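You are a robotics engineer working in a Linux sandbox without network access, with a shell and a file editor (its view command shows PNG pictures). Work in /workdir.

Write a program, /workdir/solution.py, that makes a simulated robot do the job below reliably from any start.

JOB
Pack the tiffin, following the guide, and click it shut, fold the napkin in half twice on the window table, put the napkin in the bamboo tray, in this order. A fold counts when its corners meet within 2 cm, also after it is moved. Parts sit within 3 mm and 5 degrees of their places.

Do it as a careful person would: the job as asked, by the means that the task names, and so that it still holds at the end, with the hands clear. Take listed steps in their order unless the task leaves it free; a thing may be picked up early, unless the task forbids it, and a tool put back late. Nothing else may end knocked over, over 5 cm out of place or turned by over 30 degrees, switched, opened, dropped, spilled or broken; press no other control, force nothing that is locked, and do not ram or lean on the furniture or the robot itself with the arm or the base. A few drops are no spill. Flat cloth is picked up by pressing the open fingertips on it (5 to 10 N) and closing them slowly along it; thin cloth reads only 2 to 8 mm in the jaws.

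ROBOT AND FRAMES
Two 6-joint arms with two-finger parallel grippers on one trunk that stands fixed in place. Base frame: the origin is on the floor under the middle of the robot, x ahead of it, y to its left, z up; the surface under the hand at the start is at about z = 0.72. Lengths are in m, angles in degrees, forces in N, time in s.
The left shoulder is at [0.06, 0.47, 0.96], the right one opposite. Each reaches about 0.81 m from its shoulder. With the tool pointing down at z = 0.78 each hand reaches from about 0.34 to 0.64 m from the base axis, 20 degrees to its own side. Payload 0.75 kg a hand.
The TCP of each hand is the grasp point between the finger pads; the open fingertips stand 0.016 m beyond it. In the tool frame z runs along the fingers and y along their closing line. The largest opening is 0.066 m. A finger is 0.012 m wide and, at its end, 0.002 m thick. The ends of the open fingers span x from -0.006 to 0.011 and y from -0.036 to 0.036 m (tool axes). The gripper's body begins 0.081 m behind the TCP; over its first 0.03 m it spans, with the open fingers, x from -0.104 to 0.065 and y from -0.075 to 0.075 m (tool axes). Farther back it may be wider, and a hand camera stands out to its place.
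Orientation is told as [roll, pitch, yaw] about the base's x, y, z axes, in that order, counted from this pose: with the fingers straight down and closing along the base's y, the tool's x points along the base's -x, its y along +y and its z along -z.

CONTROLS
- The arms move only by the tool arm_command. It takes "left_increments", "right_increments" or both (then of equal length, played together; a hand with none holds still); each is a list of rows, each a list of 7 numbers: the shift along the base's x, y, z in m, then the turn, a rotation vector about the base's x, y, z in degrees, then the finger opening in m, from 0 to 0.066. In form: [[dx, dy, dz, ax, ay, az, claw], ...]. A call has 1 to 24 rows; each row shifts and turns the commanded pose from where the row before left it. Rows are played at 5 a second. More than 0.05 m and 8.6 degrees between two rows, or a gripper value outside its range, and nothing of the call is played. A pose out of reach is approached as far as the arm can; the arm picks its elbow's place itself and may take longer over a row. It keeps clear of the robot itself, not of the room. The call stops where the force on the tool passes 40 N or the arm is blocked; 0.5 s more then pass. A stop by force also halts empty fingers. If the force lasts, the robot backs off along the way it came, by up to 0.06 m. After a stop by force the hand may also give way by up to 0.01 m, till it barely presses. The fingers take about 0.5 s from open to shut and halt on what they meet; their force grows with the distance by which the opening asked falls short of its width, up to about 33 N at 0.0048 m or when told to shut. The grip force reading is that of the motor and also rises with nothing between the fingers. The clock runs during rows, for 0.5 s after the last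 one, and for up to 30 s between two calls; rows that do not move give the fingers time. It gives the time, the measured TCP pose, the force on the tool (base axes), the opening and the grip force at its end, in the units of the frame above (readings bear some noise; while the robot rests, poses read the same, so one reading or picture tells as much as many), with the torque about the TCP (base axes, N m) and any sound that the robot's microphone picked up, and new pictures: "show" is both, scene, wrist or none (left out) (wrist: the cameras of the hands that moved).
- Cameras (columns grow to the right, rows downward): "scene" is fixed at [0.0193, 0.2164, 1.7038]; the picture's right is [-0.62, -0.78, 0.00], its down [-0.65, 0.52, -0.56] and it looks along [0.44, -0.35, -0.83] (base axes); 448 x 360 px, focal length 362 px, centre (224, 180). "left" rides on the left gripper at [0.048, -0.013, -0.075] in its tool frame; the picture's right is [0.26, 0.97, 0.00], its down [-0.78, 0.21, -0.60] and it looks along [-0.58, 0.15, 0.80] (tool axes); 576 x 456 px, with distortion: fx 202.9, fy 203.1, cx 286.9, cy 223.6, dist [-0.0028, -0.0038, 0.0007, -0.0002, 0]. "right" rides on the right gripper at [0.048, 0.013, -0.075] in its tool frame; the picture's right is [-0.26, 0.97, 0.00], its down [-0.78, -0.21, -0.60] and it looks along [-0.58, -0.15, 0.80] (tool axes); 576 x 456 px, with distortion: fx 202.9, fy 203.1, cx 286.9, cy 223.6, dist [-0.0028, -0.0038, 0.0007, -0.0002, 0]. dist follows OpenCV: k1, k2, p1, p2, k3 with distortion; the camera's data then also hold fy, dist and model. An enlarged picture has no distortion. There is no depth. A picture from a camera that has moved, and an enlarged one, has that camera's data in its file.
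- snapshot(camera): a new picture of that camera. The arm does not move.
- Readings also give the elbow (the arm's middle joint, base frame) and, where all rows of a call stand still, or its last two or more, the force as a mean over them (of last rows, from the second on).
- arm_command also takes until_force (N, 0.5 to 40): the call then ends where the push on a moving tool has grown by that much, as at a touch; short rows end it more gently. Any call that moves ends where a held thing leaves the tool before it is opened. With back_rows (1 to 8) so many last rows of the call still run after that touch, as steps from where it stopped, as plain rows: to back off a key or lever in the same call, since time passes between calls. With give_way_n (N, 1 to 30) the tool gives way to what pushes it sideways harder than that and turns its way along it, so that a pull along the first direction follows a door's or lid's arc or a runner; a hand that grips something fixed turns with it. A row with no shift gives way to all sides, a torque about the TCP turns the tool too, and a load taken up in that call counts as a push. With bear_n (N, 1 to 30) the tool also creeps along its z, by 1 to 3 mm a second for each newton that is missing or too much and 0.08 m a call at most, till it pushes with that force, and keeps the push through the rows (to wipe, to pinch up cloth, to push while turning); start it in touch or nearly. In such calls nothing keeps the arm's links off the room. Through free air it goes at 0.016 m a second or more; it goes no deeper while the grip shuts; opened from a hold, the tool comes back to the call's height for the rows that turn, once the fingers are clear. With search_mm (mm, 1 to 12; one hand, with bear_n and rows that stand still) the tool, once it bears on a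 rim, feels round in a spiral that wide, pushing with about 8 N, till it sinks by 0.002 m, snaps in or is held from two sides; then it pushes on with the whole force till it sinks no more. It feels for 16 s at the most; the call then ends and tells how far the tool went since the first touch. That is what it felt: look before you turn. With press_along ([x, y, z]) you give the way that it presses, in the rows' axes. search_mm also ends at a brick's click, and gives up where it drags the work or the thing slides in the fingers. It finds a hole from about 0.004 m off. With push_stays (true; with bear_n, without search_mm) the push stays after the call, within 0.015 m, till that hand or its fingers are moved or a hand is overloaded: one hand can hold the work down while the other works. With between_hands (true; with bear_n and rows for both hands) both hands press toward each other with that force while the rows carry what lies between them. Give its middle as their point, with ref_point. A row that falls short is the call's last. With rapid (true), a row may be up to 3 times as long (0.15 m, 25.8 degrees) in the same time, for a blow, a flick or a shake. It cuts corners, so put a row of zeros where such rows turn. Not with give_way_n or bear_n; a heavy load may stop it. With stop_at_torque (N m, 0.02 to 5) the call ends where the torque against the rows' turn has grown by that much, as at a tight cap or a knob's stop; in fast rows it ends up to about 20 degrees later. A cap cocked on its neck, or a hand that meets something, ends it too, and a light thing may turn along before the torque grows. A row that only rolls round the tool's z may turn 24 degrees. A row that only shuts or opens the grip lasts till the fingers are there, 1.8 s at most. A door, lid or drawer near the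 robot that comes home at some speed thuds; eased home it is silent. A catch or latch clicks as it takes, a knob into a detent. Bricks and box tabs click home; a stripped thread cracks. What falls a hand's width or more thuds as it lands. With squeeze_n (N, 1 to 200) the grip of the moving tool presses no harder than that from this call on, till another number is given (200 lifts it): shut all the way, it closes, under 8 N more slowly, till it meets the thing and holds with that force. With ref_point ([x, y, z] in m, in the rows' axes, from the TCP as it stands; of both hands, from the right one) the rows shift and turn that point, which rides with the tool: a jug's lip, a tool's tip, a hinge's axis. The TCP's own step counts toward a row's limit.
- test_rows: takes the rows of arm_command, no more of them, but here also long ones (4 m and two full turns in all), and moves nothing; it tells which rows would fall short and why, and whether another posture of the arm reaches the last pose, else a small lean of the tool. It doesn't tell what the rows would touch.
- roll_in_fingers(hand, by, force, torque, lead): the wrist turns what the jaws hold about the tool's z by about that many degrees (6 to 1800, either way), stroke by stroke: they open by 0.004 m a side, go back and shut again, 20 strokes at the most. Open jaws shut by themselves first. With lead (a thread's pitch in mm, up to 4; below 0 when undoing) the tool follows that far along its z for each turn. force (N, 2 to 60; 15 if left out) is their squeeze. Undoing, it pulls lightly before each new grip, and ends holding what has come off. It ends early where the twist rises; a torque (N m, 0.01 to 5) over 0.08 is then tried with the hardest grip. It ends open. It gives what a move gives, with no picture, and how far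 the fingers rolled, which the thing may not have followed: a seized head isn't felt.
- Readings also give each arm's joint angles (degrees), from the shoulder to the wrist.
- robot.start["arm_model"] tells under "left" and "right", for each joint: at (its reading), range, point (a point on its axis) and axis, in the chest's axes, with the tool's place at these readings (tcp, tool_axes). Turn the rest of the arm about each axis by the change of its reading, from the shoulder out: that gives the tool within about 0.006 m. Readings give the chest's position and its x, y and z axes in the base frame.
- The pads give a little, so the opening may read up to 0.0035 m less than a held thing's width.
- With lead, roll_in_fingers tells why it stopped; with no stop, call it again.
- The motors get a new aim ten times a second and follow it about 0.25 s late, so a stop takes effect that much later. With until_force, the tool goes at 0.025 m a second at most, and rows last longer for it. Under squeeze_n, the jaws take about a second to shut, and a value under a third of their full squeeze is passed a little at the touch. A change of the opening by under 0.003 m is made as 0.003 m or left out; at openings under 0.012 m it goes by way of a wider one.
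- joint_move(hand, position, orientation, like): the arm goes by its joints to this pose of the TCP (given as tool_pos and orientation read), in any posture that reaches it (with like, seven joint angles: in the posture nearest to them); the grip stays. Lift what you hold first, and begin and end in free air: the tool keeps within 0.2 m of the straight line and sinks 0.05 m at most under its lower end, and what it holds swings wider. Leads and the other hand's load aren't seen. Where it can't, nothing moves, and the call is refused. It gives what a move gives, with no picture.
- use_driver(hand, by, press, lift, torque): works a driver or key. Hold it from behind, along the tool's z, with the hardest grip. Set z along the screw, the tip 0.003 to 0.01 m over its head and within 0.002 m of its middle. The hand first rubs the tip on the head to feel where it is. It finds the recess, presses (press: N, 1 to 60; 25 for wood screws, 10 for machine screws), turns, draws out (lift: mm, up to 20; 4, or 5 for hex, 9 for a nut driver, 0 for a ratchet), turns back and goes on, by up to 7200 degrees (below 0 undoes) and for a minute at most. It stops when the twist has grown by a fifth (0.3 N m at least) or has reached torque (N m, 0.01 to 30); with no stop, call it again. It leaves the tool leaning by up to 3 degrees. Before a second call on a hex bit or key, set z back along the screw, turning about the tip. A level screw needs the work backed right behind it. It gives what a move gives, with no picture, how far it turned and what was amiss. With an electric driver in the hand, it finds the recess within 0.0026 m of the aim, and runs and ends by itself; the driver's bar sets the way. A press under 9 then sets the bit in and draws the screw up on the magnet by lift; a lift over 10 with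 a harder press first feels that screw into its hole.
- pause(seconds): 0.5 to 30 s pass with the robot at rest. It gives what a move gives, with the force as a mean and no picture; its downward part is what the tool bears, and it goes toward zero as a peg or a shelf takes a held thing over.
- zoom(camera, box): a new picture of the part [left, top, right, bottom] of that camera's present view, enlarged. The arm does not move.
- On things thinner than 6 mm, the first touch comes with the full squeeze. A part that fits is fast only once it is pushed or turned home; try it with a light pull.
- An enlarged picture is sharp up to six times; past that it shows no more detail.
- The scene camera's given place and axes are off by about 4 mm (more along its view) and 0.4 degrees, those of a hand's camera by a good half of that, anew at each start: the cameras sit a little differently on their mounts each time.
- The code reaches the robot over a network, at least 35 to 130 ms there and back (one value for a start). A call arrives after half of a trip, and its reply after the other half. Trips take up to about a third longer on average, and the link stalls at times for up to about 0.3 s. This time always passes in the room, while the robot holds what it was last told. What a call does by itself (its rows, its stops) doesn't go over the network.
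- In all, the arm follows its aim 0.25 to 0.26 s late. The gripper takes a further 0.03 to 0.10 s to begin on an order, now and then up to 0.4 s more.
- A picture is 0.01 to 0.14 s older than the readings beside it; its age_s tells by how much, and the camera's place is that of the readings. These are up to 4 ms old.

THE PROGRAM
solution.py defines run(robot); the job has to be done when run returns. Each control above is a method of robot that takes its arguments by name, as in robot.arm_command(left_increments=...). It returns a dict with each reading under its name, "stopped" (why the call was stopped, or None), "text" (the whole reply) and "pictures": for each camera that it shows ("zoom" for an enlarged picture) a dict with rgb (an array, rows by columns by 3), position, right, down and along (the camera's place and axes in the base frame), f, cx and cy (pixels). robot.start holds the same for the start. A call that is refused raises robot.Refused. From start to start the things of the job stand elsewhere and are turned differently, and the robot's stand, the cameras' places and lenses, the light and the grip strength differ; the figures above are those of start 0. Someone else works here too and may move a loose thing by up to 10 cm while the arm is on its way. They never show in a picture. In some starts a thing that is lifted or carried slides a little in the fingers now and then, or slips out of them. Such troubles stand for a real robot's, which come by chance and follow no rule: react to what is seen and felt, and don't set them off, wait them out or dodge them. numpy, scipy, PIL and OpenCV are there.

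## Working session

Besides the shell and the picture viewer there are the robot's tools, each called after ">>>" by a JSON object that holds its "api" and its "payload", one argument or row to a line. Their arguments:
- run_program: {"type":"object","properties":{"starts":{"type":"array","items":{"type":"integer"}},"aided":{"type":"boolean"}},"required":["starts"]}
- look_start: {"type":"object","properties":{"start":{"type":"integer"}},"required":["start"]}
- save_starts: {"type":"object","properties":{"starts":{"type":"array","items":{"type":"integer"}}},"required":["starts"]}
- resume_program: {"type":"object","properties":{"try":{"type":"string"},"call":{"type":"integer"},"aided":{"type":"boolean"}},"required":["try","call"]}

Start 0 reads:
t: 0.0
left_tool_pos: [0.2843, -0.0402, 0.9488]
left_orientation: [1.0, 0.4, -0.3]
left_ft_force: [1.2, 0.0, -0.2]
left_ft_torque: [0.03, 0.02, 0.01]
left_width: 0.0659
left_grip_force: 0.0
left_joint angles: [66.3, 48.0, 0.0, 35.9, 0.0, 97.2, 65.9]
left_elbow: [0.1657, 0.2299, 1.117]
right_tool_pos: [0.3237, -0.4539, 0.9761]
right_orientation: [-0.1, 0.7, 0.1]
right_ft_force: [1.4, -0.4, 0.6]
right_ft_torque: [-0.03, 0.03, 0.01]
right_width: 0.0659
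right_grip_force: 0.1
right_joint angles: [3.5, -14.9, 0.0, 122.3, -0.1, 73.4, 3.4]
right_elbow: [0.04, -0.4712, 1.2649]
chest position: [0.0002, 0.0, 0.9599]
chest axes: [[1.0, 0.0, 0.0], [0.0, 1.0, 0.0], [0.0, 0.0, 1.0]]
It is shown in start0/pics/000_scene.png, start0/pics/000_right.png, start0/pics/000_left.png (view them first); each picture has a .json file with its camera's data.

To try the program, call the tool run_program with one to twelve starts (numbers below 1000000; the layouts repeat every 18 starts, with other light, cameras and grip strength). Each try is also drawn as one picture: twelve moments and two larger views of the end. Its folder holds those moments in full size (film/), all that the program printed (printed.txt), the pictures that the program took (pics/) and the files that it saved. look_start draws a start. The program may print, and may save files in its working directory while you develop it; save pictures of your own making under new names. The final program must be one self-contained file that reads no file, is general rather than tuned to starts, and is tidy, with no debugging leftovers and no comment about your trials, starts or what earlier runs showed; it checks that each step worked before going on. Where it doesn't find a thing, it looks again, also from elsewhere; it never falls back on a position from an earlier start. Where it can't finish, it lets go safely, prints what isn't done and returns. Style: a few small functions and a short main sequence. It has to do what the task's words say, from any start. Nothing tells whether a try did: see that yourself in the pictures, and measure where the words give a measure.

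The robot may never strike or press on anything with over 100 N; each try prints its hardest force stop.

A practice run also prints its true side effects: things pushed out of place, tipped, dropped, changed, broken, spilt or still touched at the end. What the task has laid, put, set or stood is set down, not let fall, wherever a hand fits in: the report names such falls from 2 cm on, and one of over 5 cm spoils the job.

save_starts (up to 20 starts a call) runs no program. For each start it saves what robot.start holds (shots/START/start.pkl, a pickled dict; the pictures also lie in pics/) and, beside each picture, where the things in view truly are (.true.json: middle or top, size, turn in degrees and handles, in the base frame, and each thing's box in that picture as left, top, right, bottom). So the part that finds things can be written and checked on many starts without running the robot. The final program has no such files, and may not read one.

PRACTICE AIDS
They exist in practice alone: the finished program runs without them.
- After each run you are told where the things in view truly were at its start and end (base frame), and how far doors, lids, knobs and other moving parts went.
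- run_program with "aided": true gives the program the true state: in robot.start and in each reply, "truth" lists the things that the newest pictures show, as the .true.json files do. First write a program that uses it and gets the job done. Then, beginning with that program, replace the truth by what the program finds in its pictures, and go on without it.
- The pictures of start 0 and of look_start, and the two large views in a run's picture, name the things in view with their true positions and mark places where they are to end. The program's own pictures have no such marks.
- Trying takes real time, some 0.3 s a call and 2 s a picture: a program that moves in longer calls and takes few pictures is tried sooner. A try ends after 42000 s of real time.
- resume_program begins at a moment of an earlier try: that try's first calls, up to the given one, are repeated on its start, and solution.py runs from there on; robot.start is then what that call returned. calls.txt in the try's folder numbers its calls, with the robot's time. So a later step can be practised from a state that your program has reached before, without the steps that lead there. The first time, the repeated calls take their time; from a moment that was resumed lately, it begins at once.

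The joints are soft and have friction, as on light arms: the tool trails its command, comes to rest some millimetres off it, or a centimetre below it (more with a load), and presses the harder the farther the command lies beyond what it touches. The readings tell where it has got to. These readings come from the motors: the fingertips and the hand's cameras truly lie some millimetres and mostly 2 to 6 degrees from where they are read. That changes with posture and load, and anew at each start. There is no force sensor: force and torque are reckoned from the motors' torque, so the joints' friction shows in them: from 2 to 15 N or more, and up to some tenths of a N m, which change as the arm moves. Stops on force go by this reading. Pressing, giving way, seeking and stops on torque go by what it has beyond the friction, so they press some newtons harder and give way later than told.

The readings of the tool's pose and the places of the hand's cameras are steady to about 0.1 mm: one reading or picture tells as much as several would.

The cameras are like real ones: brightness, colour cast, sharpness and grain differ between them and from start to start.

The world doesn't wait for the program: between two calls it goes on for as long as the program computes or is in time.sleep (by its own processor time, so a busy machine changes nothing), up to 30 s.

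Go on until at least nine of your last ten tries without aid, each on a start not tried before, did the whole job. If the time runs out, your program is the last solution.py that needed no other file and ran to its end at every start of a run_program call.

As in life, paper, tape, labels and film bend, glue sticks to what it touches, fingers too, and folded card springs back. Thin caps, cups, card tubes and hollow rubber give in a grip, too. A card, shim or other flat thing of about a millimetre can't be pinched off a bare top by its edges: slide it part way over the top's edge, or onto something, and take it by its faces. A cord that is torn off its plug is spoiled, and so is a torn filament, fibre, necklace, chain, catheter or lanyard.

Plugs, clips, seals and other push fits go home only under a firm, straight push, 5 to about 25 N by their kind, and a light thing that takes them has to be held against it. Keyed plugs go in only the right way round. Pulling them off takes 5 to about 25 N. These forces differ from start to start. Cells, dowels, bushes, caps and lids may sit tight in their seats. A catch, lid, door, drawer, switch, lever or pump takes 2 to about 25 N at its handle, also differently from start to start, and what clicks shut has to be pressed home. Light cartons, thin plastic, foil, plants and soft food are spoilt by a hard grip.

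```bash
cd /workdir; ls -laR . | head -50; cat start0/pics/*.json; nproc; free -g; python3 -V; pip list 2>/dev/null
```

```text
.:
total 16
drwxr-xr-x  4 agent agent 4096 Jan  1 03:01 .
drwxr-xr-x 22 root  root  4096 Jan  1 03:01 ..
drwxr-xr-x  2 agent agent 4096 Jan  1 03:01 pics
drwxr-xr-x  3 agent agent 4096 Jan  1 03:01 start0

./pics:
total 8
drwxr-xr-x 2 agent agent 4096 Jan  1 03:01 .
drwxr-xr-x 4 agent agent 4096 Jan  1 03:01 ..

./start0:
total 12
drwxr-xr-x 3 agent agent 4096 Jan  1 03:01 .
drwxr-xr-x 4 agent agent 4096 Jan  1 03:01 ..
drwxr-xr-x 2 agent agent 4096 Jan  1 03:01 pics

./start0/pics:
total 1004
drwxr-xr-x 2 agent agent   4096 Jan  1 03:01 .
drwxr-xr-x 3 agent agent   4096 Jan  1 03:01 ..
-rw-r--r-- 1 agent agent    276 Jan  1  1970 000_left.json
-rw-r--r-- 1 agent agent 389003 Jan  1  1970 000_left.png
-rw-r--r-- 1 agent agent    279 Jan  1  1970 000_right.json
-rw-r--r-- 1 agent agent 339533 Jan  1  1970 000_right.png
-rw-r--r-- 1 agent agent    198 Jan  1  1970 000_scene.json
-rw-r--r-- 1 agent agent 277623 Jan  1  1970 000_scene.png
{"position": [0.2365, -0.0534, 1.0232], "right": [-0.2505, 0.9679, 0.0196], "down": [0.7809, 0.19, 0.595], "along": [0.5722, 0.1643, -0.8035], "f": 202.9, "cx": 286.9, "cy": 223.6, "fy": 203.1, "dist": [-0.0028, -0.0038, 0.0007, -0.0002, 0], "model": "radial", "age_s": 0.031}{"position": [0.2774, -0.4412, 1.0518], "right": [0.254, 0.9672, -0.0037], "down": [0.7832, -0.2035, 0.5877], "along": [0.5676, -0.1521, -0.8091], "f": 202.9, "cx": 286.9, "cy": 223.6, "fy": 203.1, "dist": [-0.0028, -0.0038, 0.0007, -0.0002, 0], "model": "radial", "age_s": 0.02}{"position": [0.0193, 0.2164, 1.7038], "right": [-0.6232, -0.782, 0.0], "down": [-0.6497, 0.5178, -0.5566], "along": [0.4353, -0.3469, -0.8308], "f": 362.2, "cx": 224.0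, "cy": 180.0, "age_s": 0.028}2
               total        used        free      shared  buff/cache   available
Mem:               3           0           3           0           0           3
Swap:              0           0           0
Python 3.13.15
```

View /workdir/start0/pics/000_scene.png

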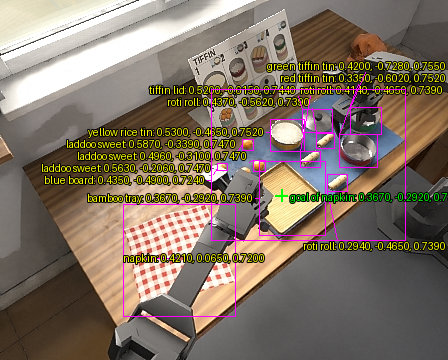

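View /workdir/start0/pics/000_right.png

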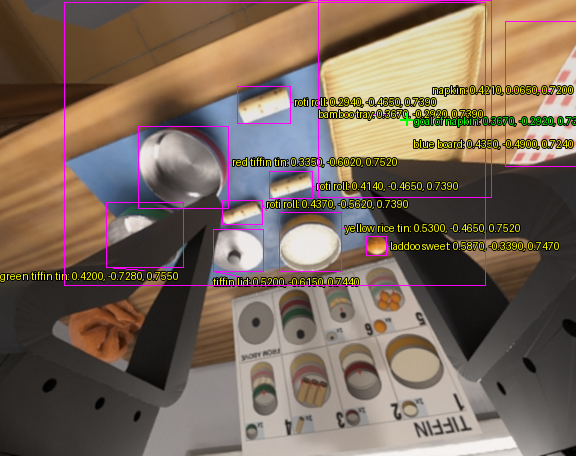

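View /workdir/start0/pics/000_left.png

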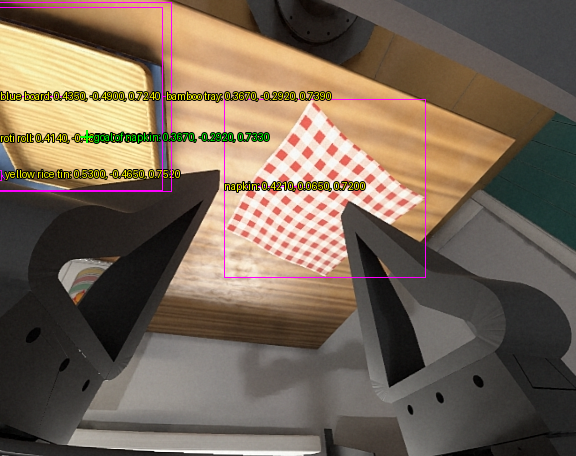

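>>> {"api": "save_starts", "payload": {
  "starts": [0,1,2,3,4,5,6,7,8,9,10,11,12,13,14,15,16,17]
}}

```text
shots/0: start.pkl, pics/000_scene.true.json, pics/000_right.true.json, pics/000_left.true.json
shots/1: start.pkl, pics/000_scene.true.json, pics/000_right.true.json, pics/000_left.true.json
shots/2: start.pkl, pics/000_scene.true.json, pics/000_right.true.json, pics/000_left.true.json
shots/3: start.pkl, pics/000_scene.true.json, pics/000_right.true.json, pics/000_left.true.json
shots/4: start.pkl, pics/000_scene.true.json, pics/000_right.true.json, pics/000_left.true.json
shots/5: start.pkl, pics/000_scene.true.json, pics/000_right.true.json, pics/000_left.true.json
shots/6: start.pkl, pics/000_scene.true.json, pics/000_right.true.json, pics/000_left.true.json
shots/7: start.pkl, pics/000_scene.true.json, pics/000_right.true.json, pics/000_left.true.json
shots/8: start.pkl, pics/000_scene.true.json, pics/000_right.true.json, pics/000_left.true.json
shots/9: start.pkl, pics/000_scene.true.json, pics/000_right.true.json, pics/000_left.true.json
shots/10: start.pkl, pics/000_scene.true.json, pics/000_right.true.json, pics/000_left.true.json
shots/11: start.pkl, pics/000_scene.true.json, pics/000_right.true.json, pics/000_left.true.json
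shots/12: start.pkl, pics/000_scene.true.json, pics/000_right.true.json, pics/000_left.true.json
shots/13: start.pkl, pics/000_scene.true.json, pics/000_right.true.json, pics/000_left.true.json
shots/14: start.pkl, pics/000_scene.true.json, pics/000_right.true.json, pics/000_left.true.json
shots/15: start.pkl, pics/000_scene.true.json, pics/000_right.true.json, pics/000_left.true.json
shots/16: start.pkl, pics/000_scene.true.json, pics/000_right.true.json, pics/000_left.true.json
shots/17: start.pkl, pics/000_scene.true.json, pics/000_right.true.json, pics/000_left.true.json
```

```bash
cd /workdir; ls shots/0 shots/0/pics; cat shots/0/pics/000_scene.true.json; echo; python3 -c "
import pickle, pprint
s=pickle.load(open('shots/0/start.pkl','rb'))
for k,v in s.items():
    if k=='pictures':
        for c,p in v.items(): print(c,{a:(b if a!='rgb' else b.shape) for a,b in p.items()})
    else: print(k, v)
"
python3 -c "
import numpy, scipy, cv2, PIL; print(numpy.__version__, scipy.__version__, cv2.__version__, PIL.__version__)
import importlib
for m in ['matplotlib','torch','sklearn','skimage','numba','mujoco']:
    try: importlib.import_module(m); print(m,'ok')
    except Exception as e: print(m,'no')
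"; which gcc g++ cc
```

```text
shots/0:
pics
start.pkl

shots/0/pics:
000_left.json
000_left.png
000_left.true.json
000_right.json
000_right.png
000_right.true.json
000_scene.json
000_scene.png
000_scene.true.json
{"time_s": 0.0, "things": [{"name": "yellow rice tin", "centre": [0.53, -0.465, 0.752], "size": [0.112, 0.112, 0.046], "yaw": -90.0, "tilt": 0, "foot_top_z": [0.729, 0.775], "box": [270, 119, 304, 151]}, {"name": "roti roll", "centre": [0.294, -0.465, 0.739], "size": [0.023, 0.066, 0.02], "yaw": 0.0, "tilt": 0, "foot_top_z": [0.729, 0.749], "box": [327, 174, 347, 191]}, {"name": "roti roll", "centre": [0.437, -0.562, 0.739], "size": [0.023, 0.066, 0.02], "yaw": -176.0, "tilt": 0, "foot_top_z": [0.729, 0.749], "box": [316, 133, 334, 148]}, {"name": "roti roll", "centre": [0.414, -0.465, 0.739], "size": [0.023, 0.066, 0.02], "yaw": 0.0, "tilt": 0, "foot_top_z": [0.729, 0.749], "box": [300, 151, 320, 167]}, {"name": "laddoo sweet", "centre": [0.496, -0.31, 0.747], "size": [0.037, 0.037, 0.035], "yaw": 172.0, "tilt": 0, "foot_top_z": [0.729, 0.764], "box": [253, 160, 265, 171]}, {"name": "laddoo sweet", "centre": [0.563, -0.206, 0.747], "size": [0.037, 0.037, 0.035], "yaw": -82.0, "tilt": 0, "foot_top_z": [0.729, 0.764], "box": [217, 163, 227, 170]}, {"name": "laddoo sweet", "centre": [0.587, -0.339, 0.747], "size": [0.037, 0.037, 0.035], "yaw": 156.0, "tilt": 0, "foot_top_z": [0.729, 0.764], "box": [242, 139, 253, 150]}, {"name": "red tiffin tin", "centre": [0.335, -0.602, 0.752], "size": [0.112, 0.112, 0.046], "yaw": -90.0, "tilt": 0, "foot_top_z": [0.729, 0.775], "box": [339, 134, 377, 167]}, {"name": "green tiffin tin", "centre": [0.42, -0.728, 0.755], "size": [0.112, 0.112, 0.052], "yaw": -90.0, "tilt": 0, "foot_top_z": [0.729, 0.781], "box": [350, 107, 381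, 134]}, {"name": "tiffin lid", "centre": [0.52, -0.615, 0.744], "size": [0.112, 0.112, 0.031], "yaw": -90.0, "tilt": 0, "foot_top_z": [0.729, 0.76], "box": [302, 109, 332, 132]}, {"name": "napkin", "centre": [0.421, 0.065, 0.72], "corners": [[0.502, -0.097, 0.721], [0.582, 0.15, 0.722], [0.334, 0.235, 0.721], [0.253, -0.012, 0.721]], "top_z": 0.722, "own_corners": [[0.334, 0.235, 0.721], [0.253, -0.012, 0.721], [0.502, -0.097, 0.721], [0.582, 0.15, 0.722]], "lies_open": 1.0, "box": [123, 204, 235, 316]}, {"name": "window table", "top": [0.605, -0.45, 0.72], "size": [1.49, 0.78], "yaw": -90.0}, {"name": "tray", "top": [0.367, -0.292, 0.733], "size": [0.182, 0.182], "yaw": -90.0}, {"name": "blue board", "centre": [0.435, -0.49, 0.724], "size": [0.6, 0.33, 0.009], "yaw": -90.0, "tilt": 0, "foot_top_z": [0.72, 0.729], "box": [211, 89, 405, 240]}, {"name": "bamboo tray", "centre": [0.367, -0.292, 0.739], "size": [0.19, 0.19, 0.02], "yaw": -90.0, "tilt": 0, "foot_top_z": [0.729, 0.749], "box": [259, 161, 325, 235]}]}
stopped None
text t: 0.0
left_tool_pos: [0.2843, -0.0402, 0.9488]
left_orientation: [1.0, 0.4, -0.3]
left_ft_force: [1.2, 0.0, -0.2]
left_ft_torque: [0.03, 0.02, 0.01]
left_width: 0.0659
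left_grip_force: 0.0
left_joint angles: [66.3, 48.0, 0.0, 35.9, 0.0, 97.2, 65.9]
left_elbow: [0.1657, 0.2299, 1.117]
right_tool_pos: [0.3237, -0.4539, 0.9761]
right_orientation: [-0.1, 0.7, 0.1]
right_ft_force: [1.4, -0.4, 0.6]
right_ft_torque: [-0.03, 0.03, 0.01]
right_width: 0.0659
right_grip_force: 0.1
right_joint angles: [3.5, -14.9, 0.0, 122.3, -0.1, 73.4, 3.4]
right_elbow: [0.04, -0.4712, 1.2649]
chest position: [0.0002, 0.0, 0.9599]
chest axes: [[1.0, 0.0, 0.0], [0.0, 1.0, 0.0], [0.0, 0.0, 1.0]]
t 0.0
left_tool_pos [0.2843, -0.0402, 0.9488]
left_orientation [1.0, 0.4, -0.3]
left_ft_force [1.2, 0.0, -0.2]
left_ft_torque [0.03, 0.02, 0.01]
left_width 0.0659
left_grip_force 0.0
left_joint angles [66.3, 48.0, 0.0, 35.9, 0.0, 97.2, 65.9]
left_elbow [0.1657, 0.2299, 1.117]
right_tool_pos [0.3237, -0.4539, 0.9761]
right_orientation [-0.1, 0.7, 0.1]
right_ft_force [1.4, -0.4, 0.6]
right_ft_torque [-0.03, 0.03, 0.01]
right_width 0.0659
right_grip_force 0.1
right_joint angles [3.5, -14.9, 0.0, 122.3, -0.1, 73.4, 3.4]
right_elbow [0.04, -0.4712, 1.2649]
chest position [0.0002, 0.0, 0.9599]
chest axes [[1.0, 0.0, 0.0], [0.0, 1.0, 0.0], [0.0, 0.0, 1.0]]
scene {'position': array([0.0193, 0.2164, 1.7038]), 'right': array([-0.6232, -0.782 ,  0.    ]), 'down': array([-0.6497,  0.5178, -0.5566]), 'along': array([ 0.4353, -0.3469, -0.8308]), 'f': 362.2, 'cx': 224.0, 'cy': 180.0, 'age_s': 0.028, 'rgb': (360, 448, 3)}
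right {'position': array([ 0.2774, -0.4412,  1.0518]), 'right': array([ 0.254 ,  0.9672, -0.0037]), 'down': array([ 0.7832, -0.2035,  0.5877]), 'along': array([ 0.5676, -0.1521, -0.8091]), 'f': 202.9, 'cx': 286.9, 'cy': 223.6, 'fy': 203.1, 'dist': array([-0.0028, -0.0038,  0.0007, -0.0002,  0.    ]), 'model': 'radial', 'age_s': 0.02, 'rgb': (456, 576, 3)}
left {'position': array([ 0.2365, -0.0534,  1.0232]), 'right': array([-0.2505,  0.9679,  0.0196]), 'down': array([0.7809, 0.19  , 0.595 ]), 'along': array([ 0.5722,  0.1643, -0.8035]), 'f': 202.9, 'cx': 286.9, 'cy': 223.6, 'fy': 203.1, 'dist': array([-0.0028, -0.0038,  0.0007, -0.0002,  0.    ]), 'model': 'radial', 'age_s': 0.031, 'rgb': (456, 576, 3)}
arm_model {'left': {'at': [66.26, 47.97, 0.0, 35.92, 0.02, 97.19, 65.9], 'range': [[-175.0, 175.0], [-104.0, 70.0], [0.0, 0.0], [2.0, 178.0], [-175.0, 175.0], [-105.0, 126.0], [-175.0, 175.0]], 'point': [[0.06, 0.47, -0.048], [0.06, 0.47, 0.0], [0.06, 0.47, 0.0], [0.1658, 0.2295, 0.1566], [0.2458, 0.0475, 0.1779], [0.2859, -0.0435, 0.1886], [0.285, -0.0417, 0.0838]], 'axis': [[0.0, 0.0, -1.0], [0.9154, 0.4026, 0.0], [0.0, 0.0, 0.0], [0.9154, 0.4026, 0.0], [-0.4003, 0.9102, -0.1065], [0.9154, 0.4026, -0.0003], [0.0078, -0.0171, 0.9998]], 'slides': [False, False, False, False, False, False, False], 'tcp': [0.2844, -0.0401, -0.0111], 'tool_axes': [[-1.0, 0.0054, 0.0071], [0.0055, 0.9998, 0.017], [-0.007, 0.0171, -0.9998]]}, 'right': {'at': [3.51, -14.92, 0.0, 122.25, -0.08, 73.39, 3.4], 'range': [[-175.0, 175.0], [-104.0, 70.0], [0.0, 0.0], [2.0, 178.0], [-175.0, 175.0], [-105.0, 126.0], [-175.0, 175.0]], 'point': [[0.06, -0.47, -0.048], [0.06, -0.47, 0.0], [0.06, -0.47, 0.0], [0.0403, -0.4712, 0.3052], [0.2309, -0.4595, 0.2456], [0.3262, -0.4537, 0.2158], [0.3249, -0.4539,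 0.1111]], 'axis': [[0.0, 0.0, 1.0], [-0.0613, 0.9981, 0.0], [0.0, 0.0, 0.0], [-0.0613, 0.9981, 0.0], [0.9528, 0.0585, -0.2979], [-0.0617, 0.9981, -0.0014], [-0.0125, -0.0022, -0.9999]], 'slides': [False, False, False, False, False, False, False], 'tcp': [0.3238, -0.4541, 0.0161], 'tool_axes': [[-0.9999, -0.0016, 0.0117], [-0.0017, 1.0, -0.0021], [-0.0117, -0.0022, -0.9999]]}}
2.3.5 1.16.1 4.12.0 12.3.0
matplotlib no
torch no
sklearn no
skimage no
numba no
mujoco okwhich: no gcc in (/usr/local/sbin:/usr/local/bin:/usr/sbin:/usr/bin:/sbin:/bin)
which: no g++ in (/usr/local/sbin:/usr/local/bin:/usr/sbin:/usr/bin:/sbin:/bin)
which: no cc in (/usr/local/sbin:/usr/local/bin:/usr/sbin:/usr/bin:/sbin:/bin)
```

```bash
cd /workdir; mkdir -p v; python3 -c "
from PIL import Image
import numpy as np
for k in range(2):
    W=Image.new('RGB',(448*3,360*3))
    for i in range(9):
        W.paste(Image.open(f'shots/{k*9+i}/pics/000_scene.png'),((i%3)*448,(i//3)*360))
    W.save(f'v/scenes{k}.png')
"
```

```text
(no output)
```

View /workdir/v/scenes0.png

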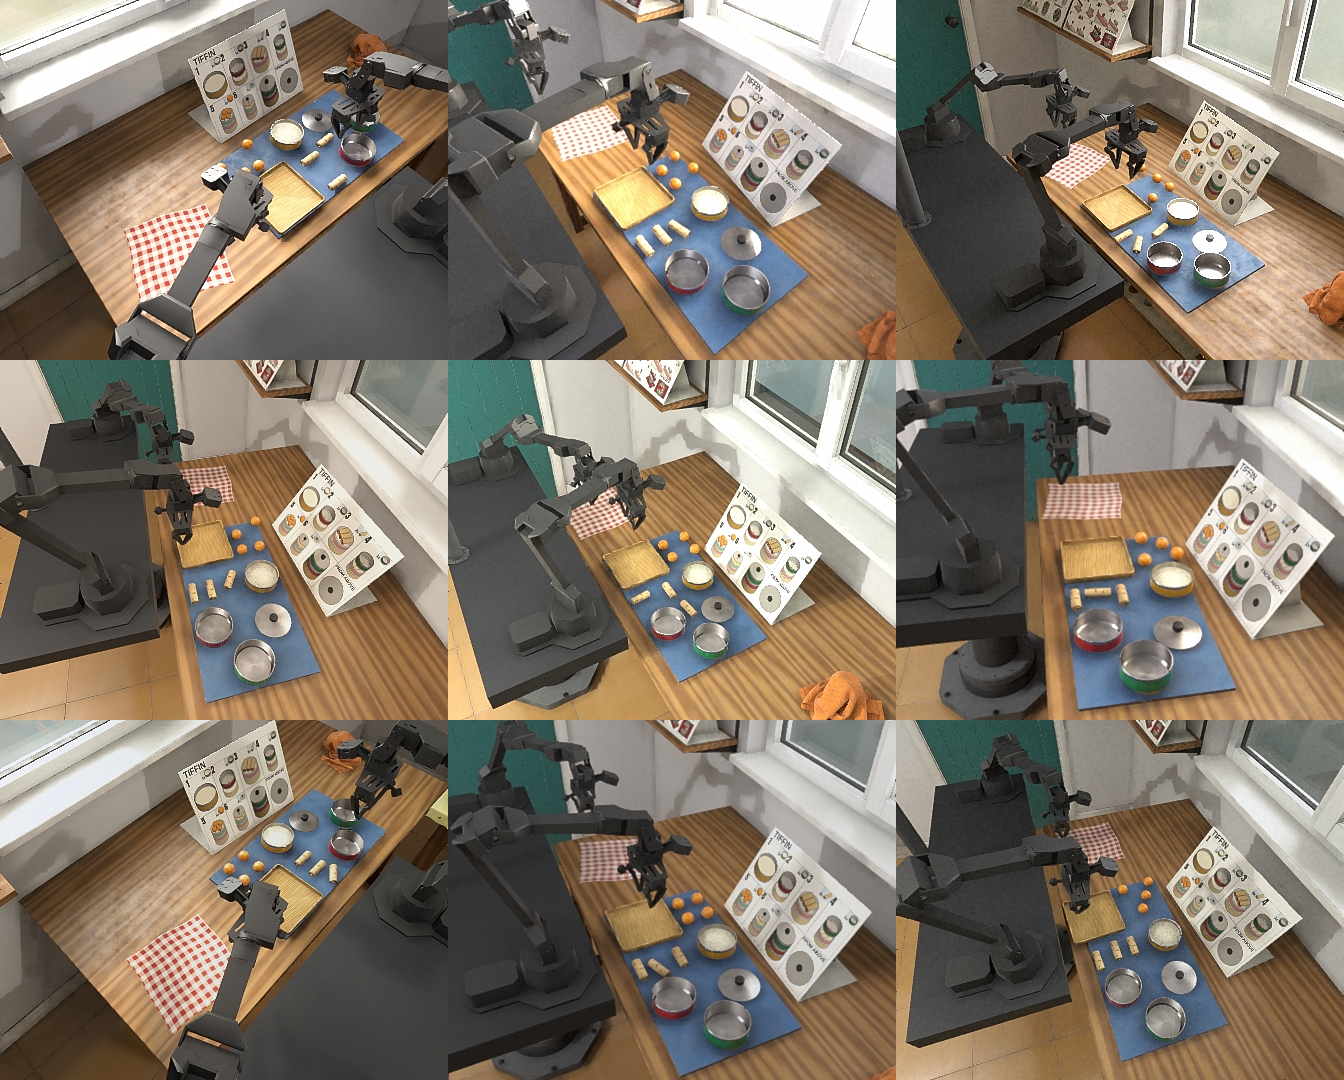

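View /workdir/v/scenes1.png

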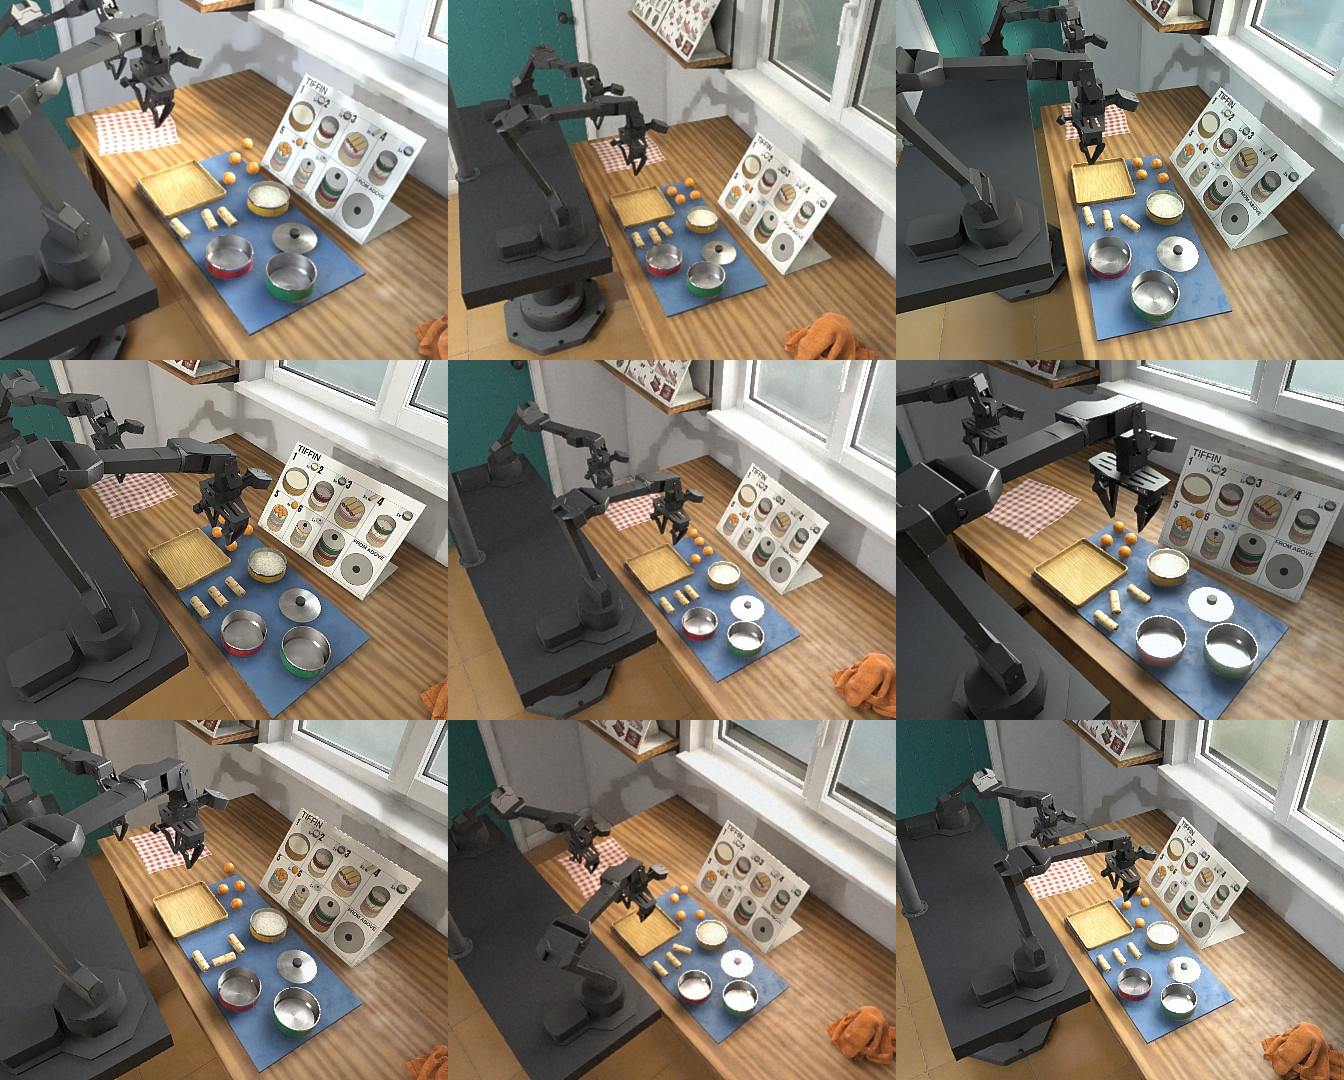

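```bash
cd /workdir; python3 -c "
import json,pickle
for i in range(18):
    s=pickle.load(open(f'shots/{i}/start.pkl','rb'))
    print(i,'L',s['left_tool_pos'],'R',s['right_tool_pos'],'chest',s['chest position'], 'cam',s['pictures']['scene']['position'],s['pictures']['scene']['f'], s['pictures']['right']['f'])
    seen={}
    for c in ['scene','right','left']:
        for t in json.load(open(f'shots/{i}/pics/000_{c}.true.json'))['things']:
            p=t.get('centre',t.get('top'))
            seen[(t['name'],tuple(p))]=t
    print('   ','; '.join(f\"{k[0].replace(' tiffin','').replace(' sweet','').replace(' roll','')} {k[1][0]:.3f},{k[1][1]:.3f} {t.get('yaw','')}\" for k,t in sorted(seen.items()) if k[0] not in ('tray',)))
"
```

```text
0 L [0.2843, -0.0402, 0.9488] R [0.3237, -0.4539, 0.9761] chest [0.0002, 0.0, 0.9599] cam [0.0193 0.2164 1.7038] 362.2 202.9
    bamboo tray 0.367,-0.292 -90.0; blue board 0.435,-0.490 -90.0; green tin 0.420,-0.728 -90.0; laddoo 0.496,-0.310 172.0; laddoo 0.563,-0.206 -82.0; laddoo 0.587,-0.339 156.0; napkin 0.421,0.065 ; red tin 0.335,-0.602 -90.0; roti 0.294,-0.465 0.0; roti 0.414,-0.465 0.0; roti 0.437,-0.562 -176.0; tiffin lid 0.520,-0.615 -90.0; window table 0.605,-0.450 -90.0; yellow rice tin 0.530,-0.465 -90.0
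1 L [0.2879, 0.0168, 1.055] R [0.3926, -0.3653, 1.0347] chest [0.0002, 0.0, 0.96] cam [ 0.1036 -0.865   1.5496] 334.8 202.9
    bamboo tray 0.415,-0.239 -90.0; blue board 0.483,-0.437 -90.0; green tin 0.469,-0.675 -90.0; laddoo 0.549,-0.277 -90.0; laddoo 0.549,-0.202 -90.0; laddoo 0.625,-0.170 -158.0; laddoo 0.641,-0.254 -134.0; napkin 0.452,0.172 ; red tin 0.383,-0.549 -90.0; roti 0.342,-0.412 0.0; roti 0.402,-0.412 0.0; roti 0.455,-0.423 15.0; tiffin lid 0.568,-0.562 -90.0; yellow rice tin 0.578,-0.411 -90.0
2 L [0.3519, 0.0001, 0.9798] R [0.3286, -0.4061, 1.041] chest [0.0, -0.0001, 0.96] cam [-0.3917 -1.3616  1.8909] 494.5 202.9
    bamboo tray 0.417,-0.241 -91.0; blue board 0.479,-0.441 -91.0; green tin 0.458,-0.678 -91.0; laddoo 0.549,-0.282 -91.0; laddoo 0.642,-0.199 -9.0; laddoo 0.645,-0.270 7.0; laddoo 0.647,-0.094 -139.0; napkin 0.445,0.134 ; red tin 0.377,-0.550 -91.0; roti 0.344,-0.376 93.0; roti 0.358,-0.438 -47.0; roti 0.461,-0.429 -76.0; tiffin lid 0.561,-0.568 -91.0; yellow rice tin 0.575,-0.418 -91.0
3 L [0.2822, -0.0537, 0.9486] R [0.294, -0.4019, 0.977] chest [0.0001, 0.0001, 0.96] cam [ 0.2777 -0.9636  1.5988] 294.3 202.9
    bamboo tray 0.367,-0.265 -88.0; blue board 0.435,-0.490 -90.0; green tin 0.420,-0.728 -90.0; laddoo 0.501,-0.330 -90.0; laddoo 0.501,-0.255 -90.0; laddoo 0.569,-0.330 -90.0; laddoo 0.593,-0.206 36.0; napkin 0.433,0.092 ; red tin 0.335,-0.602 -90.0; roti 0.294,-0.465 0.0; roti 0.354,-0.465 0.0; roti 0.426,-0.442 148.0; tiffin lid 0.520,-0.615 -90.0; window table 0.605,-0.450 -90.0; yellow rice tin 0.530,-0.465 -90.0
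4 L [0.283, -0.0493, 0.9486] R [0.3211, -0.3591, 1.0534] chest [0.0001, -0.0001, 0.9601] cam [-0.1175 -1.446   2.0595] 494.5 202.9
    bamboo tray 0.364,-0.257 -90.0; blue board 0.433,-0.455 -90.0; green tin 0.419,-0.693 -90.0; laddoo 0.498,-0.294 -90.0; laddoo 0.498,-0.219 -90.0; laddoo 0.593,-0.297 -177.0; laddoo 0.593,-0.217 163.0; napkin 0.361,0.124 ; red tin 0.333,-0.567 -90.0; roti 0.309,-0.409 97.0; roti 0.412,-0.430 0.0; roti 0.431,-0.532 -172.0; tiffin lid 0.518,-0.579 -90.0; window table 0.605,-0.450 -90.0; yellow rice tin 0.528,-0.429 -90.0
5 L [0.2861, -0.0292, 0.95] R [0.287, -0.3775, 1.053] chest [-0.0002, -0.0, 0.96] cam [ 0.25   -1.4389  1.5476] 494.5 202.9
    bamboo tray 0.367,-0.292 -90.0; blue board 0.435,-0.490 -90.0; green tin 0.420,-0.728 -90.0; laddoo 0.501,-0.330 -90.0; laddoo 0.514,-0.217 164.0; laddoo 0.569,-0.255 -90.0; laddoo 0.599,-0.312 -76.0; napkin 0.371,0.098 ; red tin 0.335,-0.602 -90.0; roti 0.294,-0.465 0.0; roti 0.353,-0.445 -95.0; roti 0.414,-0.465 0.0; tiffin lid 0.520,-0.615 -90.0; window table 0.605,-0.450 -90.0; yellow rice tin 0.549,-0.444 -105.0
6 L [0.2848, -0.0375, 0.949] R [0.2876, -0.4472, 1.0785] chest [0.0001, -0.0001, 0.9601] cam [0.0955 0.2736 1.7109] 350.4 202.9
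    bamboo tray 0.367,-0.292 -90.0; blue board 0.435,-0.490 -90.0; green tin 0.420,-0.728 -90.0; laddoo 0.501,-0.330 -90.0; laddoo 0.501,-0.255 -90.0; laddoo 0.569,-0.330 -90.0; laddoo 0.569,-0.255 -90.0; napkin 0.429,0.079 ; red tin 0.335,-0.602 -90.0; roti 0.301,-0.484 -146.0; roti 0.354,-0.465 0.0; roti 0.414,-0.465 0.0; tiffin lid 0.520,-0.615 -90.0; window table 0.605,-0.450 -90.0; yellow rice tin 0.530,-0.465 -90.0
7 L [0.2873, -0.0158, 0.9825] R [0.3151, -0.4697, 1.003] chest [0.0001, -0.0, 0.96] cam [ 0.0256 -1.2872  1.7053] 463.8 202.9
    bamboo tray 0.363,-0.289 -90.0; blue board 0.430,-0.488 -90.0; green tin 0.414,-0.725 -90.0; laddoo 0.497,-0.328 -90.0; laddoo 0.497,-0.253 -90.0; laddoo 0.565,-0.328 -90.0; laddoo 0.565,-0.253 -90.0; napkin 0.403,0.103 ; red tin 0.329,-0.599 -90.0; roti 0.289,-0.462 0.0; roti 0.339,-0.478 -157.0; roti 0.409,-0.462 0.0; tiffin lid 0.514,-0.613 -90.0; window table 0.605,-0.450 -90.0; yellow rice tin 0.525,-0.463 -90.0
8 L [0.2832, -0.0484, 0.949] R [0.2582, -0.4065, 0.9811] chest [0.0002, -0.0, 0.9598] cam [ 0.2237 -0.9245  1.6466] 296.0 202.9
    bamboo tray 0.314,-0.304 -88.0; blue board 0.435,-0.490 -90.0; green tin 0.420,-0.728 -90.0; laddoo 0.456,-0.220 -20.0; laddoo 0.501,-0.330 -90.0; laddoo 0.534,-0.274 173.0; laddoo 0.566,-0.212 37.0; napkin 0.398,0.098 ; red tin 0.335,-0.602 -90.0; roti 0.286,-0.484 3.0; roti 0.354,-0.465 0.0; roti 0.414,-0.465 0.0; tiffin lid 0.520,-0.615 -90.0; window table 0.605,-0.450 -90.0; yellow rice tin 0.530,-0.465 -90.0
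9 L [0.3519, 0.0112, 1.0191] R [0.3133, -0.3486, 1.0663] chest [0.0, -0.0002, 0.96] cam [-0.0505 -1.2352  1.621 ] 494.5 202.9
    bamboo tray 0.419,-0.235 -90.0; blue board 0.486,-0.433 -90.0; green tin 0.470,-0.671 -90.0; laddoo 0.553,-0.273 -90.0; laddoo 0.622,-0.199 -90.0; laddoo 0.640,-0.269 -55.0; laddoo 0.704,-0.140 84.0; napkin 0.445,0.154 ; red tin 0.385,-0.544 -90.0; roti 0.339,-0.383 4.0; roti 0.420,-0.393 -10.0; roti 0.466,-0.408 0.0; tiffin lid 0.570,-0.559 -90.0; yellow rice tin 0.588,-0.419 166.0
10 L [0.2861, -0.0279, 0.9816] R [0.2978, -0.444, 1.0303] chest [0.0001, -0.0, 0.96] cam [-0.026  -1.6666  1.8449] 494.5 202.9
    bamboo tray 0.367,-0.284 -88.0; blue board 0.440,-0.480 -88.0; green tin 0.432,-0.718 -88.0; laddoo 0.500,-0.243 -88.0; laddoo 0.512,-0.302 120.0; laddoo 0.574,-0.297 79.0; laddoo 0.584,-0.214 -130.0; napkin 0.437,0.136 ; red tin 0.343,-0.595 -88.0; roti 0.299,-0.459 2.0; roti 0.359,-0.457 2.0; roti 0.406,-0.439 9.0; tiffin lid 0.529,-0.603 -88.0; window table 0.605,-0.450 -90.0; yellow rice tin 0.535,-0.452 -88.0
11 L [0.3525, -0.0043, 0.9822] R [0.3106, -0.449, 1.0209] chest [-0.0001, -0.0, 0.9602] cam [ 0.2236 -1.0378  1.4875] 319.9 202.9
    bamboo tray 0.373,-0.269 -93.0; blue board 0.429,-0.471 -93.0; green tin 0.401,-0.708 -93.0; laddoo 0.508,-0.284 -31.0; laddoo 0.513,-0.220 91.0; laddoo 0.572,-0.319 -93.0; laddoo 0.577,-0.244 -93.0; napkin 0.433,0.131 ; red tin 0.323,-0.577 -93.0; roti 0.298,-0.412 3.0; roti 0.350,-0.441 -3.0; roti 0.411,-0.468 -149.0; tiffin lid 0.507,-0.601 -93.0; window table 0.605,-0.450 -90.0; yellow rice tin 0.526,-0.451 -93.0
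12 L [0.2835, -0.0451, 0.9489] R [0.3695, -0.4663, 0.9785] chest [0.0002, 0.0001, 0.9601] cam [ 0.0254 -0.9504  1.525 ] 349.3 202.9
    bamboo tray 0.367,-0.292 -90.0; blue board 0.435,-0.490 -90.0; green tin 0.420,-0.728 -90.0; laddoo 0.501,-0.330 -90.0; laddoo 0.501,-0.255 -90.0; laddoo 0.558,-0.212 65.0; laddoo 0.587,-0.304 -101.0; napkin 0.392,0.161 ; red tin 0.335,-0.602 -90.0; roti 0.294,-0.465 0.0; roti 0.354,-0.465 0.0; roti 0.414,-0.465 0.0; tiffin guide 0.761,-0.485 -86.0; tiffin lid 0.520,-0.615 -90.0; yellow rice tin 0.530,-0.465 -90.0
13 L [0.2867, -0.0184, 0.9497] R [0.3334, -0.4214, 1.0035] chest [0.0, -0.0001, 0.9601] cam [-0.271  -1.4357  1.9965] 494.5 202.9
    bamboo tray 0.367,-0.292 -90.0; blue board 0.435,-0.490 -90.0; green tin 0.420,-0.728 -90.0; laddoo 0.501,-0.330 -90.0; laddoo 0.566,-0.317 123.0; laddoo 0.569,-0.255 -90.0; laddoo 0.577,-0.200 -72.0; napkin 0.478,0.127 ; red tin 0.335,-0.602 -90.0; roti 0.294,-0.465 0.0; roti 0.354,-0.465 0.0; roti 0.398,-0.461 -180.0; tiffin lid 0.520,-0.615 -90.0; window table 0.605,-0.450 -90.0; yellow rice tin 0.530,-0.465 -90.0
14 L [0.3512, 0.0148, 0.996] R [0.3656, -0.4621, 1.0677] chest [-0.0, 0.0002, 0.9602] cam [-0.0491 -0.8506  1.4985] 386.5 202.9
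    bamboo tray 0.417,-0.242 -90.0; blue board 0.485,-0.440 -90.0; green tin 0.470,-0.678 -90.0; laddoo 0.551,-0.280 -90.0; laddoo 0.551,-0.205 -90.0; laddoo 0.607,-0.252 122.0; laddoo 0.622,-0.187 -172.0; napkin 0.516,0.141 ; red tin 0.385,-0.552 -90.0; roti 0.344,-0.415 0.0; roti 0.401,-0.389 -39.0; roti 0.464,-0.415 0.0; tiffin lid 0.570,-0.565 -90.0; yellow rice tin 0.580,-0.415 -90.0
15 L [0.2871, 0.0062, 0.9497] R [0.357, -0.3347, 1.0611] chest [0.0001, 0.0, 0.9601] cam [ 0.1204 -0.9152  1.5515] 337.0 202.9
    bamboo tray 0.410,-0.215 88.0; blue board 0.485,-0.440 -90.0; green tin 0.470,-0.678 -90.0; laddoo 0.547,-0.199 -94.0; laddoo 0.551,-0.280 -90.0; laddoo 0.606,-0.213 -109.0; laddoo 0.631,-0.101 -37.0; napkin 0.506,0.154 ; red tin 0.385,-0.552 -90.0; roti 0.344,-0.415 0.0; roti 0.404,-0.443 84.0; roti 0.464,-0.415 0.0; tiffin lid 0.570,-0.565 -90.0; yellow rice tin 0.580,-0.415 -90.0
16 L [0.2837, -0.0435, 0.9496] R [0.2576, -0.3888, 1.0301] chest [0.0001, 0.0001, 0.9599] cam [-0.2732 -1.1988  2.1915] 494.5 202.9
    bamboo tray 0.370,-0.272 -90.0; blue board 0.437,-0.470 -90.0; green tin 0.420,-0.708 -90.0; laddoo 0.504,-0.311 -90.0; laddoo 0.540,-0.228 -100.0; laddoo 0.563,-0.353 -152.0; laddoo 0.597,-0.216 10.0; napkin 0.430,0.123 ; red tin 0.336,-0.581 -90.0; roti 0.296,-0.444 0.0; roti 0.356,-0.445 0.0; roti 0.410,-0.427 27.0; tiffin lid 0.521,-0.596 -90.0; yellow rice tin 0.526,-0.457 -180.0
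17 L [0.2822, -0.0532, 0.949] R [0.3716, -0.4452, 1.0209] chest [0.0, 0.0, 0.9599] cam [-0.1948 -1.4402  2.045 ] 494.5 202.9
    bamboo tray 0.367,-0.292 -90.0; blue board 0.435,-0.490 -90.0; green tin 0.420,-0.728 -90.0; laddoo 0.497,-0.363 170.0; laddoo 0.501,-0.255 -90.0; laddoo 0.572,-0.277 101.0; laddoo 0.578,-0.210 98.0; napkin 0.355,0.082 ; red tin 0.335,-0.602 -90.0; roti 0.294,-0.465 0.0; roti 0.354,-0.465 0.0; roti 0.414,-0.465 0.0; tiffin guide 0.738,-0.357 -94.0; tiffin lid 0.520,-0.615 -90.0; yellow rice tin 0.530,-0.465 -90.0
```

```bash
cd /workdir; cat > solution.py <<'EOF'
import numpy as np
def run(robot):
    print(robot.start.keys())
    r=robot.zoom(camera='scene', box=[255,75,425,215]); print(r['text']); print({k:(v if k!='rgb' else v.shape) for k,v in r['pictures']['zoom'].items()})
    r=robot.zoom(camera='scene', box=[280,85,360,150])
    r=robot.zoom(camera='scene', box=[340,90,420,160])
    r=robot.zoom(camera='scene', box=[270,130,350,195])
    r=robot.zoom(camera='scene', box=[320,140,400,210])
    r=robot.zoom(camera='scene', box=[230,180,400,320])
    r=robot.zoom(camera='right', box=[100,60,400,300]); print(r['text']); print({k:(v if k!='rgb' else v.shape) for k,v in r['pictures']['zoom'].items()})
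    r=robot.snapshot(camera='right'); print(r['text'])
EOF
```

```text
(no output)
```

>>> {"api": "run_program", "payload": {
  "starts": [14],
  "aided": true
}}

```text
start 14: the program ran to its end; ended at 1 s after 8 calls; force stops 0; side effects: none; picture: runs/002_start14/film.png
truly, at the start (base frame, m): yellow rice tin middle [0.58, -0.415, 0.752], turned -90.0 degrees; roti roll middle [0.344, -0.415, 0.739], turned 0.0 degrees; roti roll middle [0.401, -0.389, 0.739], turned -39.0 degrees; roti roll middle [0.464, -0.415, 0.739], turned 0.0 degrees; laddoo sweet middle [0.551, -0.205, 0.747], turned -90.0 degrees; laddoo sweet middle [0.551, -0.28, 0.747], turned -90.0 degrees; laddoo sweet middle [0.622, -0.187, 0.747], turned -172.0 degrees; laddoo sweet middle [0.607, -0.252, 0.747], turned 122.0 degrees; red tiffin tin middle [0.385, -0.552, 0.752], turned -90.0 degrees; green tiffin tin middle [0.47, -0.678, 0.755], turned -90.0 degrees; tiffin lid middle [0.57, -0.565, 0.744], turned -90.0 degrees; napkin middle [0.516, 0.141, 0.72], its own corners [[0.357, 0.246, 0.721], [0.407, -0.009, 0.721], [0.666, 0.039, 0.721], [0.615, 0.294, 0.722]], 100% lying open; tray top [0.417, -0.242, 0.733], turned -90.0 degrees; blue board middle [0.485, -0.44, 0.724], turned -90.0 degrees; bamboo tray middle [0.417, -0.242, 0.739], turned -90.0 degrees
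truly, at the end (base frame, m): yellow rice tin middle [0.58, -0.415, 0.752], turned -90.0 degrees; roti roll middle [0.344, -0.415, 0.739], turned 0.0 degrees; roti roll middle [0.401, -0.389, 0.739], turned -39.0 degrees; roti roll middle [0.464, -0.415, 0.739], turned 0.0 degrees; laddoo sweet middle [0.551, -0.205, 0.747], turned -90.0 degrees; laddoo sweet middle [0.551, -0.28, 0.747], turned -90.0 degrees; laddoo sweet middle [0.622, -0.187, 0.747], turned -172.0 degrees; laddoo sweet middle [0.607, -0.252, 0.747], turned 122.0 degrees; red tiffin tin middle [0.385, -0.552, 0.752], turned -90.0 degrees; green tiffin tin middle [0.47, -0.678, 0.755], turned -90.0 degrees; tiffin lid middle [0.57, -0.565, 0.744], turned -90.0 degrees; napkin middle [0.516, 0.141, 0.72], its own corners [[0.357, 0.246, 0.721], [0.407, -0.009, 0.721], [0.666, 0.039, 0.721], [0.615, 0.294, 0.722]], 100% lying open; tray top [0.417, -0.242, 0.733], turned -90.0 degrees; blue board middle [0.485, -0.44, 0.724], turned -90.0 degrees; bamboo tray middle [0.417, -0.242, 0.739], turned -90.0 degrees
dict_keys(['stopped', 'text', 't', 'left_tool_pos', 'left_orientation', 'left_ft_force', 'left_ft_torque', 'left_width', 'left_grip_force', 'left_joint angles', 'left_elbow', 'right_tool_pos', 'right_orientation', 'right_ft_force', 'right_ft_torque', 'right_width', 'right_grip_force', 'right_joint angles', 'right_elbow', 'chest position', 'chest axes', 'truth', 'pictures', 'arm_model'])
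2.57 times; it has an f, cx and cy of its own
{'position': array([-0.0491, -0.8506,  1.4985]), 'right': array([ 0.6961, -0.718 ,  0.    ]), 'down': array([-0.4656, -0.4514, -0.7613]), 'along': array([ 0.5466,  0.5299, -0.6484]), 'f': 993.8, 'cx': -74.3, 'cy': 270.0, 'age_s': 0.077, 'rgb': (360, 448, 3)}
1.87 times; it has an f, cx and cy of its own
{'position': array([ 0.3189, -0.4496,  1.1434]), 'right': array([ 0.2558,  0.9668, -0.0026]), 'down': array([ 0.7836, -0.2058,  0.5863]), 'along': array([ 0.5663, -0.152 , -0.8101]), 'f': 379.9, 'cx': 358.5, 'cy': 310.8, 'age_s': 0.03, 'rgb': (454, 576, 3)}
taken
```

```bash
cd /workdir; ls -R runs/002_start14; cat runs/002_start14/calls.txt; python3 -c "
from PIL import Image
import glob
fs=sorted(glob.glob('runs/002_start14/pics/*zoom*.png'))[:6]
W=Image.new('RGB',(448*3,360*2))
for i,f in enumerate(fs): W.paste(Image.open(f),((i%3)*448,(i//3)*360))
W.save('v/a.png')
"
```

```text
runs/002_start14:
calls.txt
film
film.png
pics
printed.txt
solution.py

runs/002_start14/film:
00_0s.png
01_0s.png
02_0s.png
03_0s.png
04_0s.png
05_0s.png
06_1s.png
07_1s.png
08_1s.png
09_1s.png
10_1s.png
11_1s.png

runs/002_start14/pics:
000_left.json
000_left.png
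000_right.json
000_right.png
000_scene.json
000_scene.png
001_zoom.json
001_zoom.png
002_zoom.json
002_zoom.png
003_zoom.json
003_zoom.png
004_zoom.json
004_zoom.png
005_zoom.json
005_zoom.png
006_zoom.json
006_zoom.png
007_zoom.json
007_zoom.png
008_right.json
008_right.png
1 0.1 s zoom
2 0.1 s zoom
3 0.2 s zoom
4 0.3 s zoom
5 0.4 s zoom
6 0.5 s zoom
7 0.6 s zoom
8 0.7 s snapshot
```

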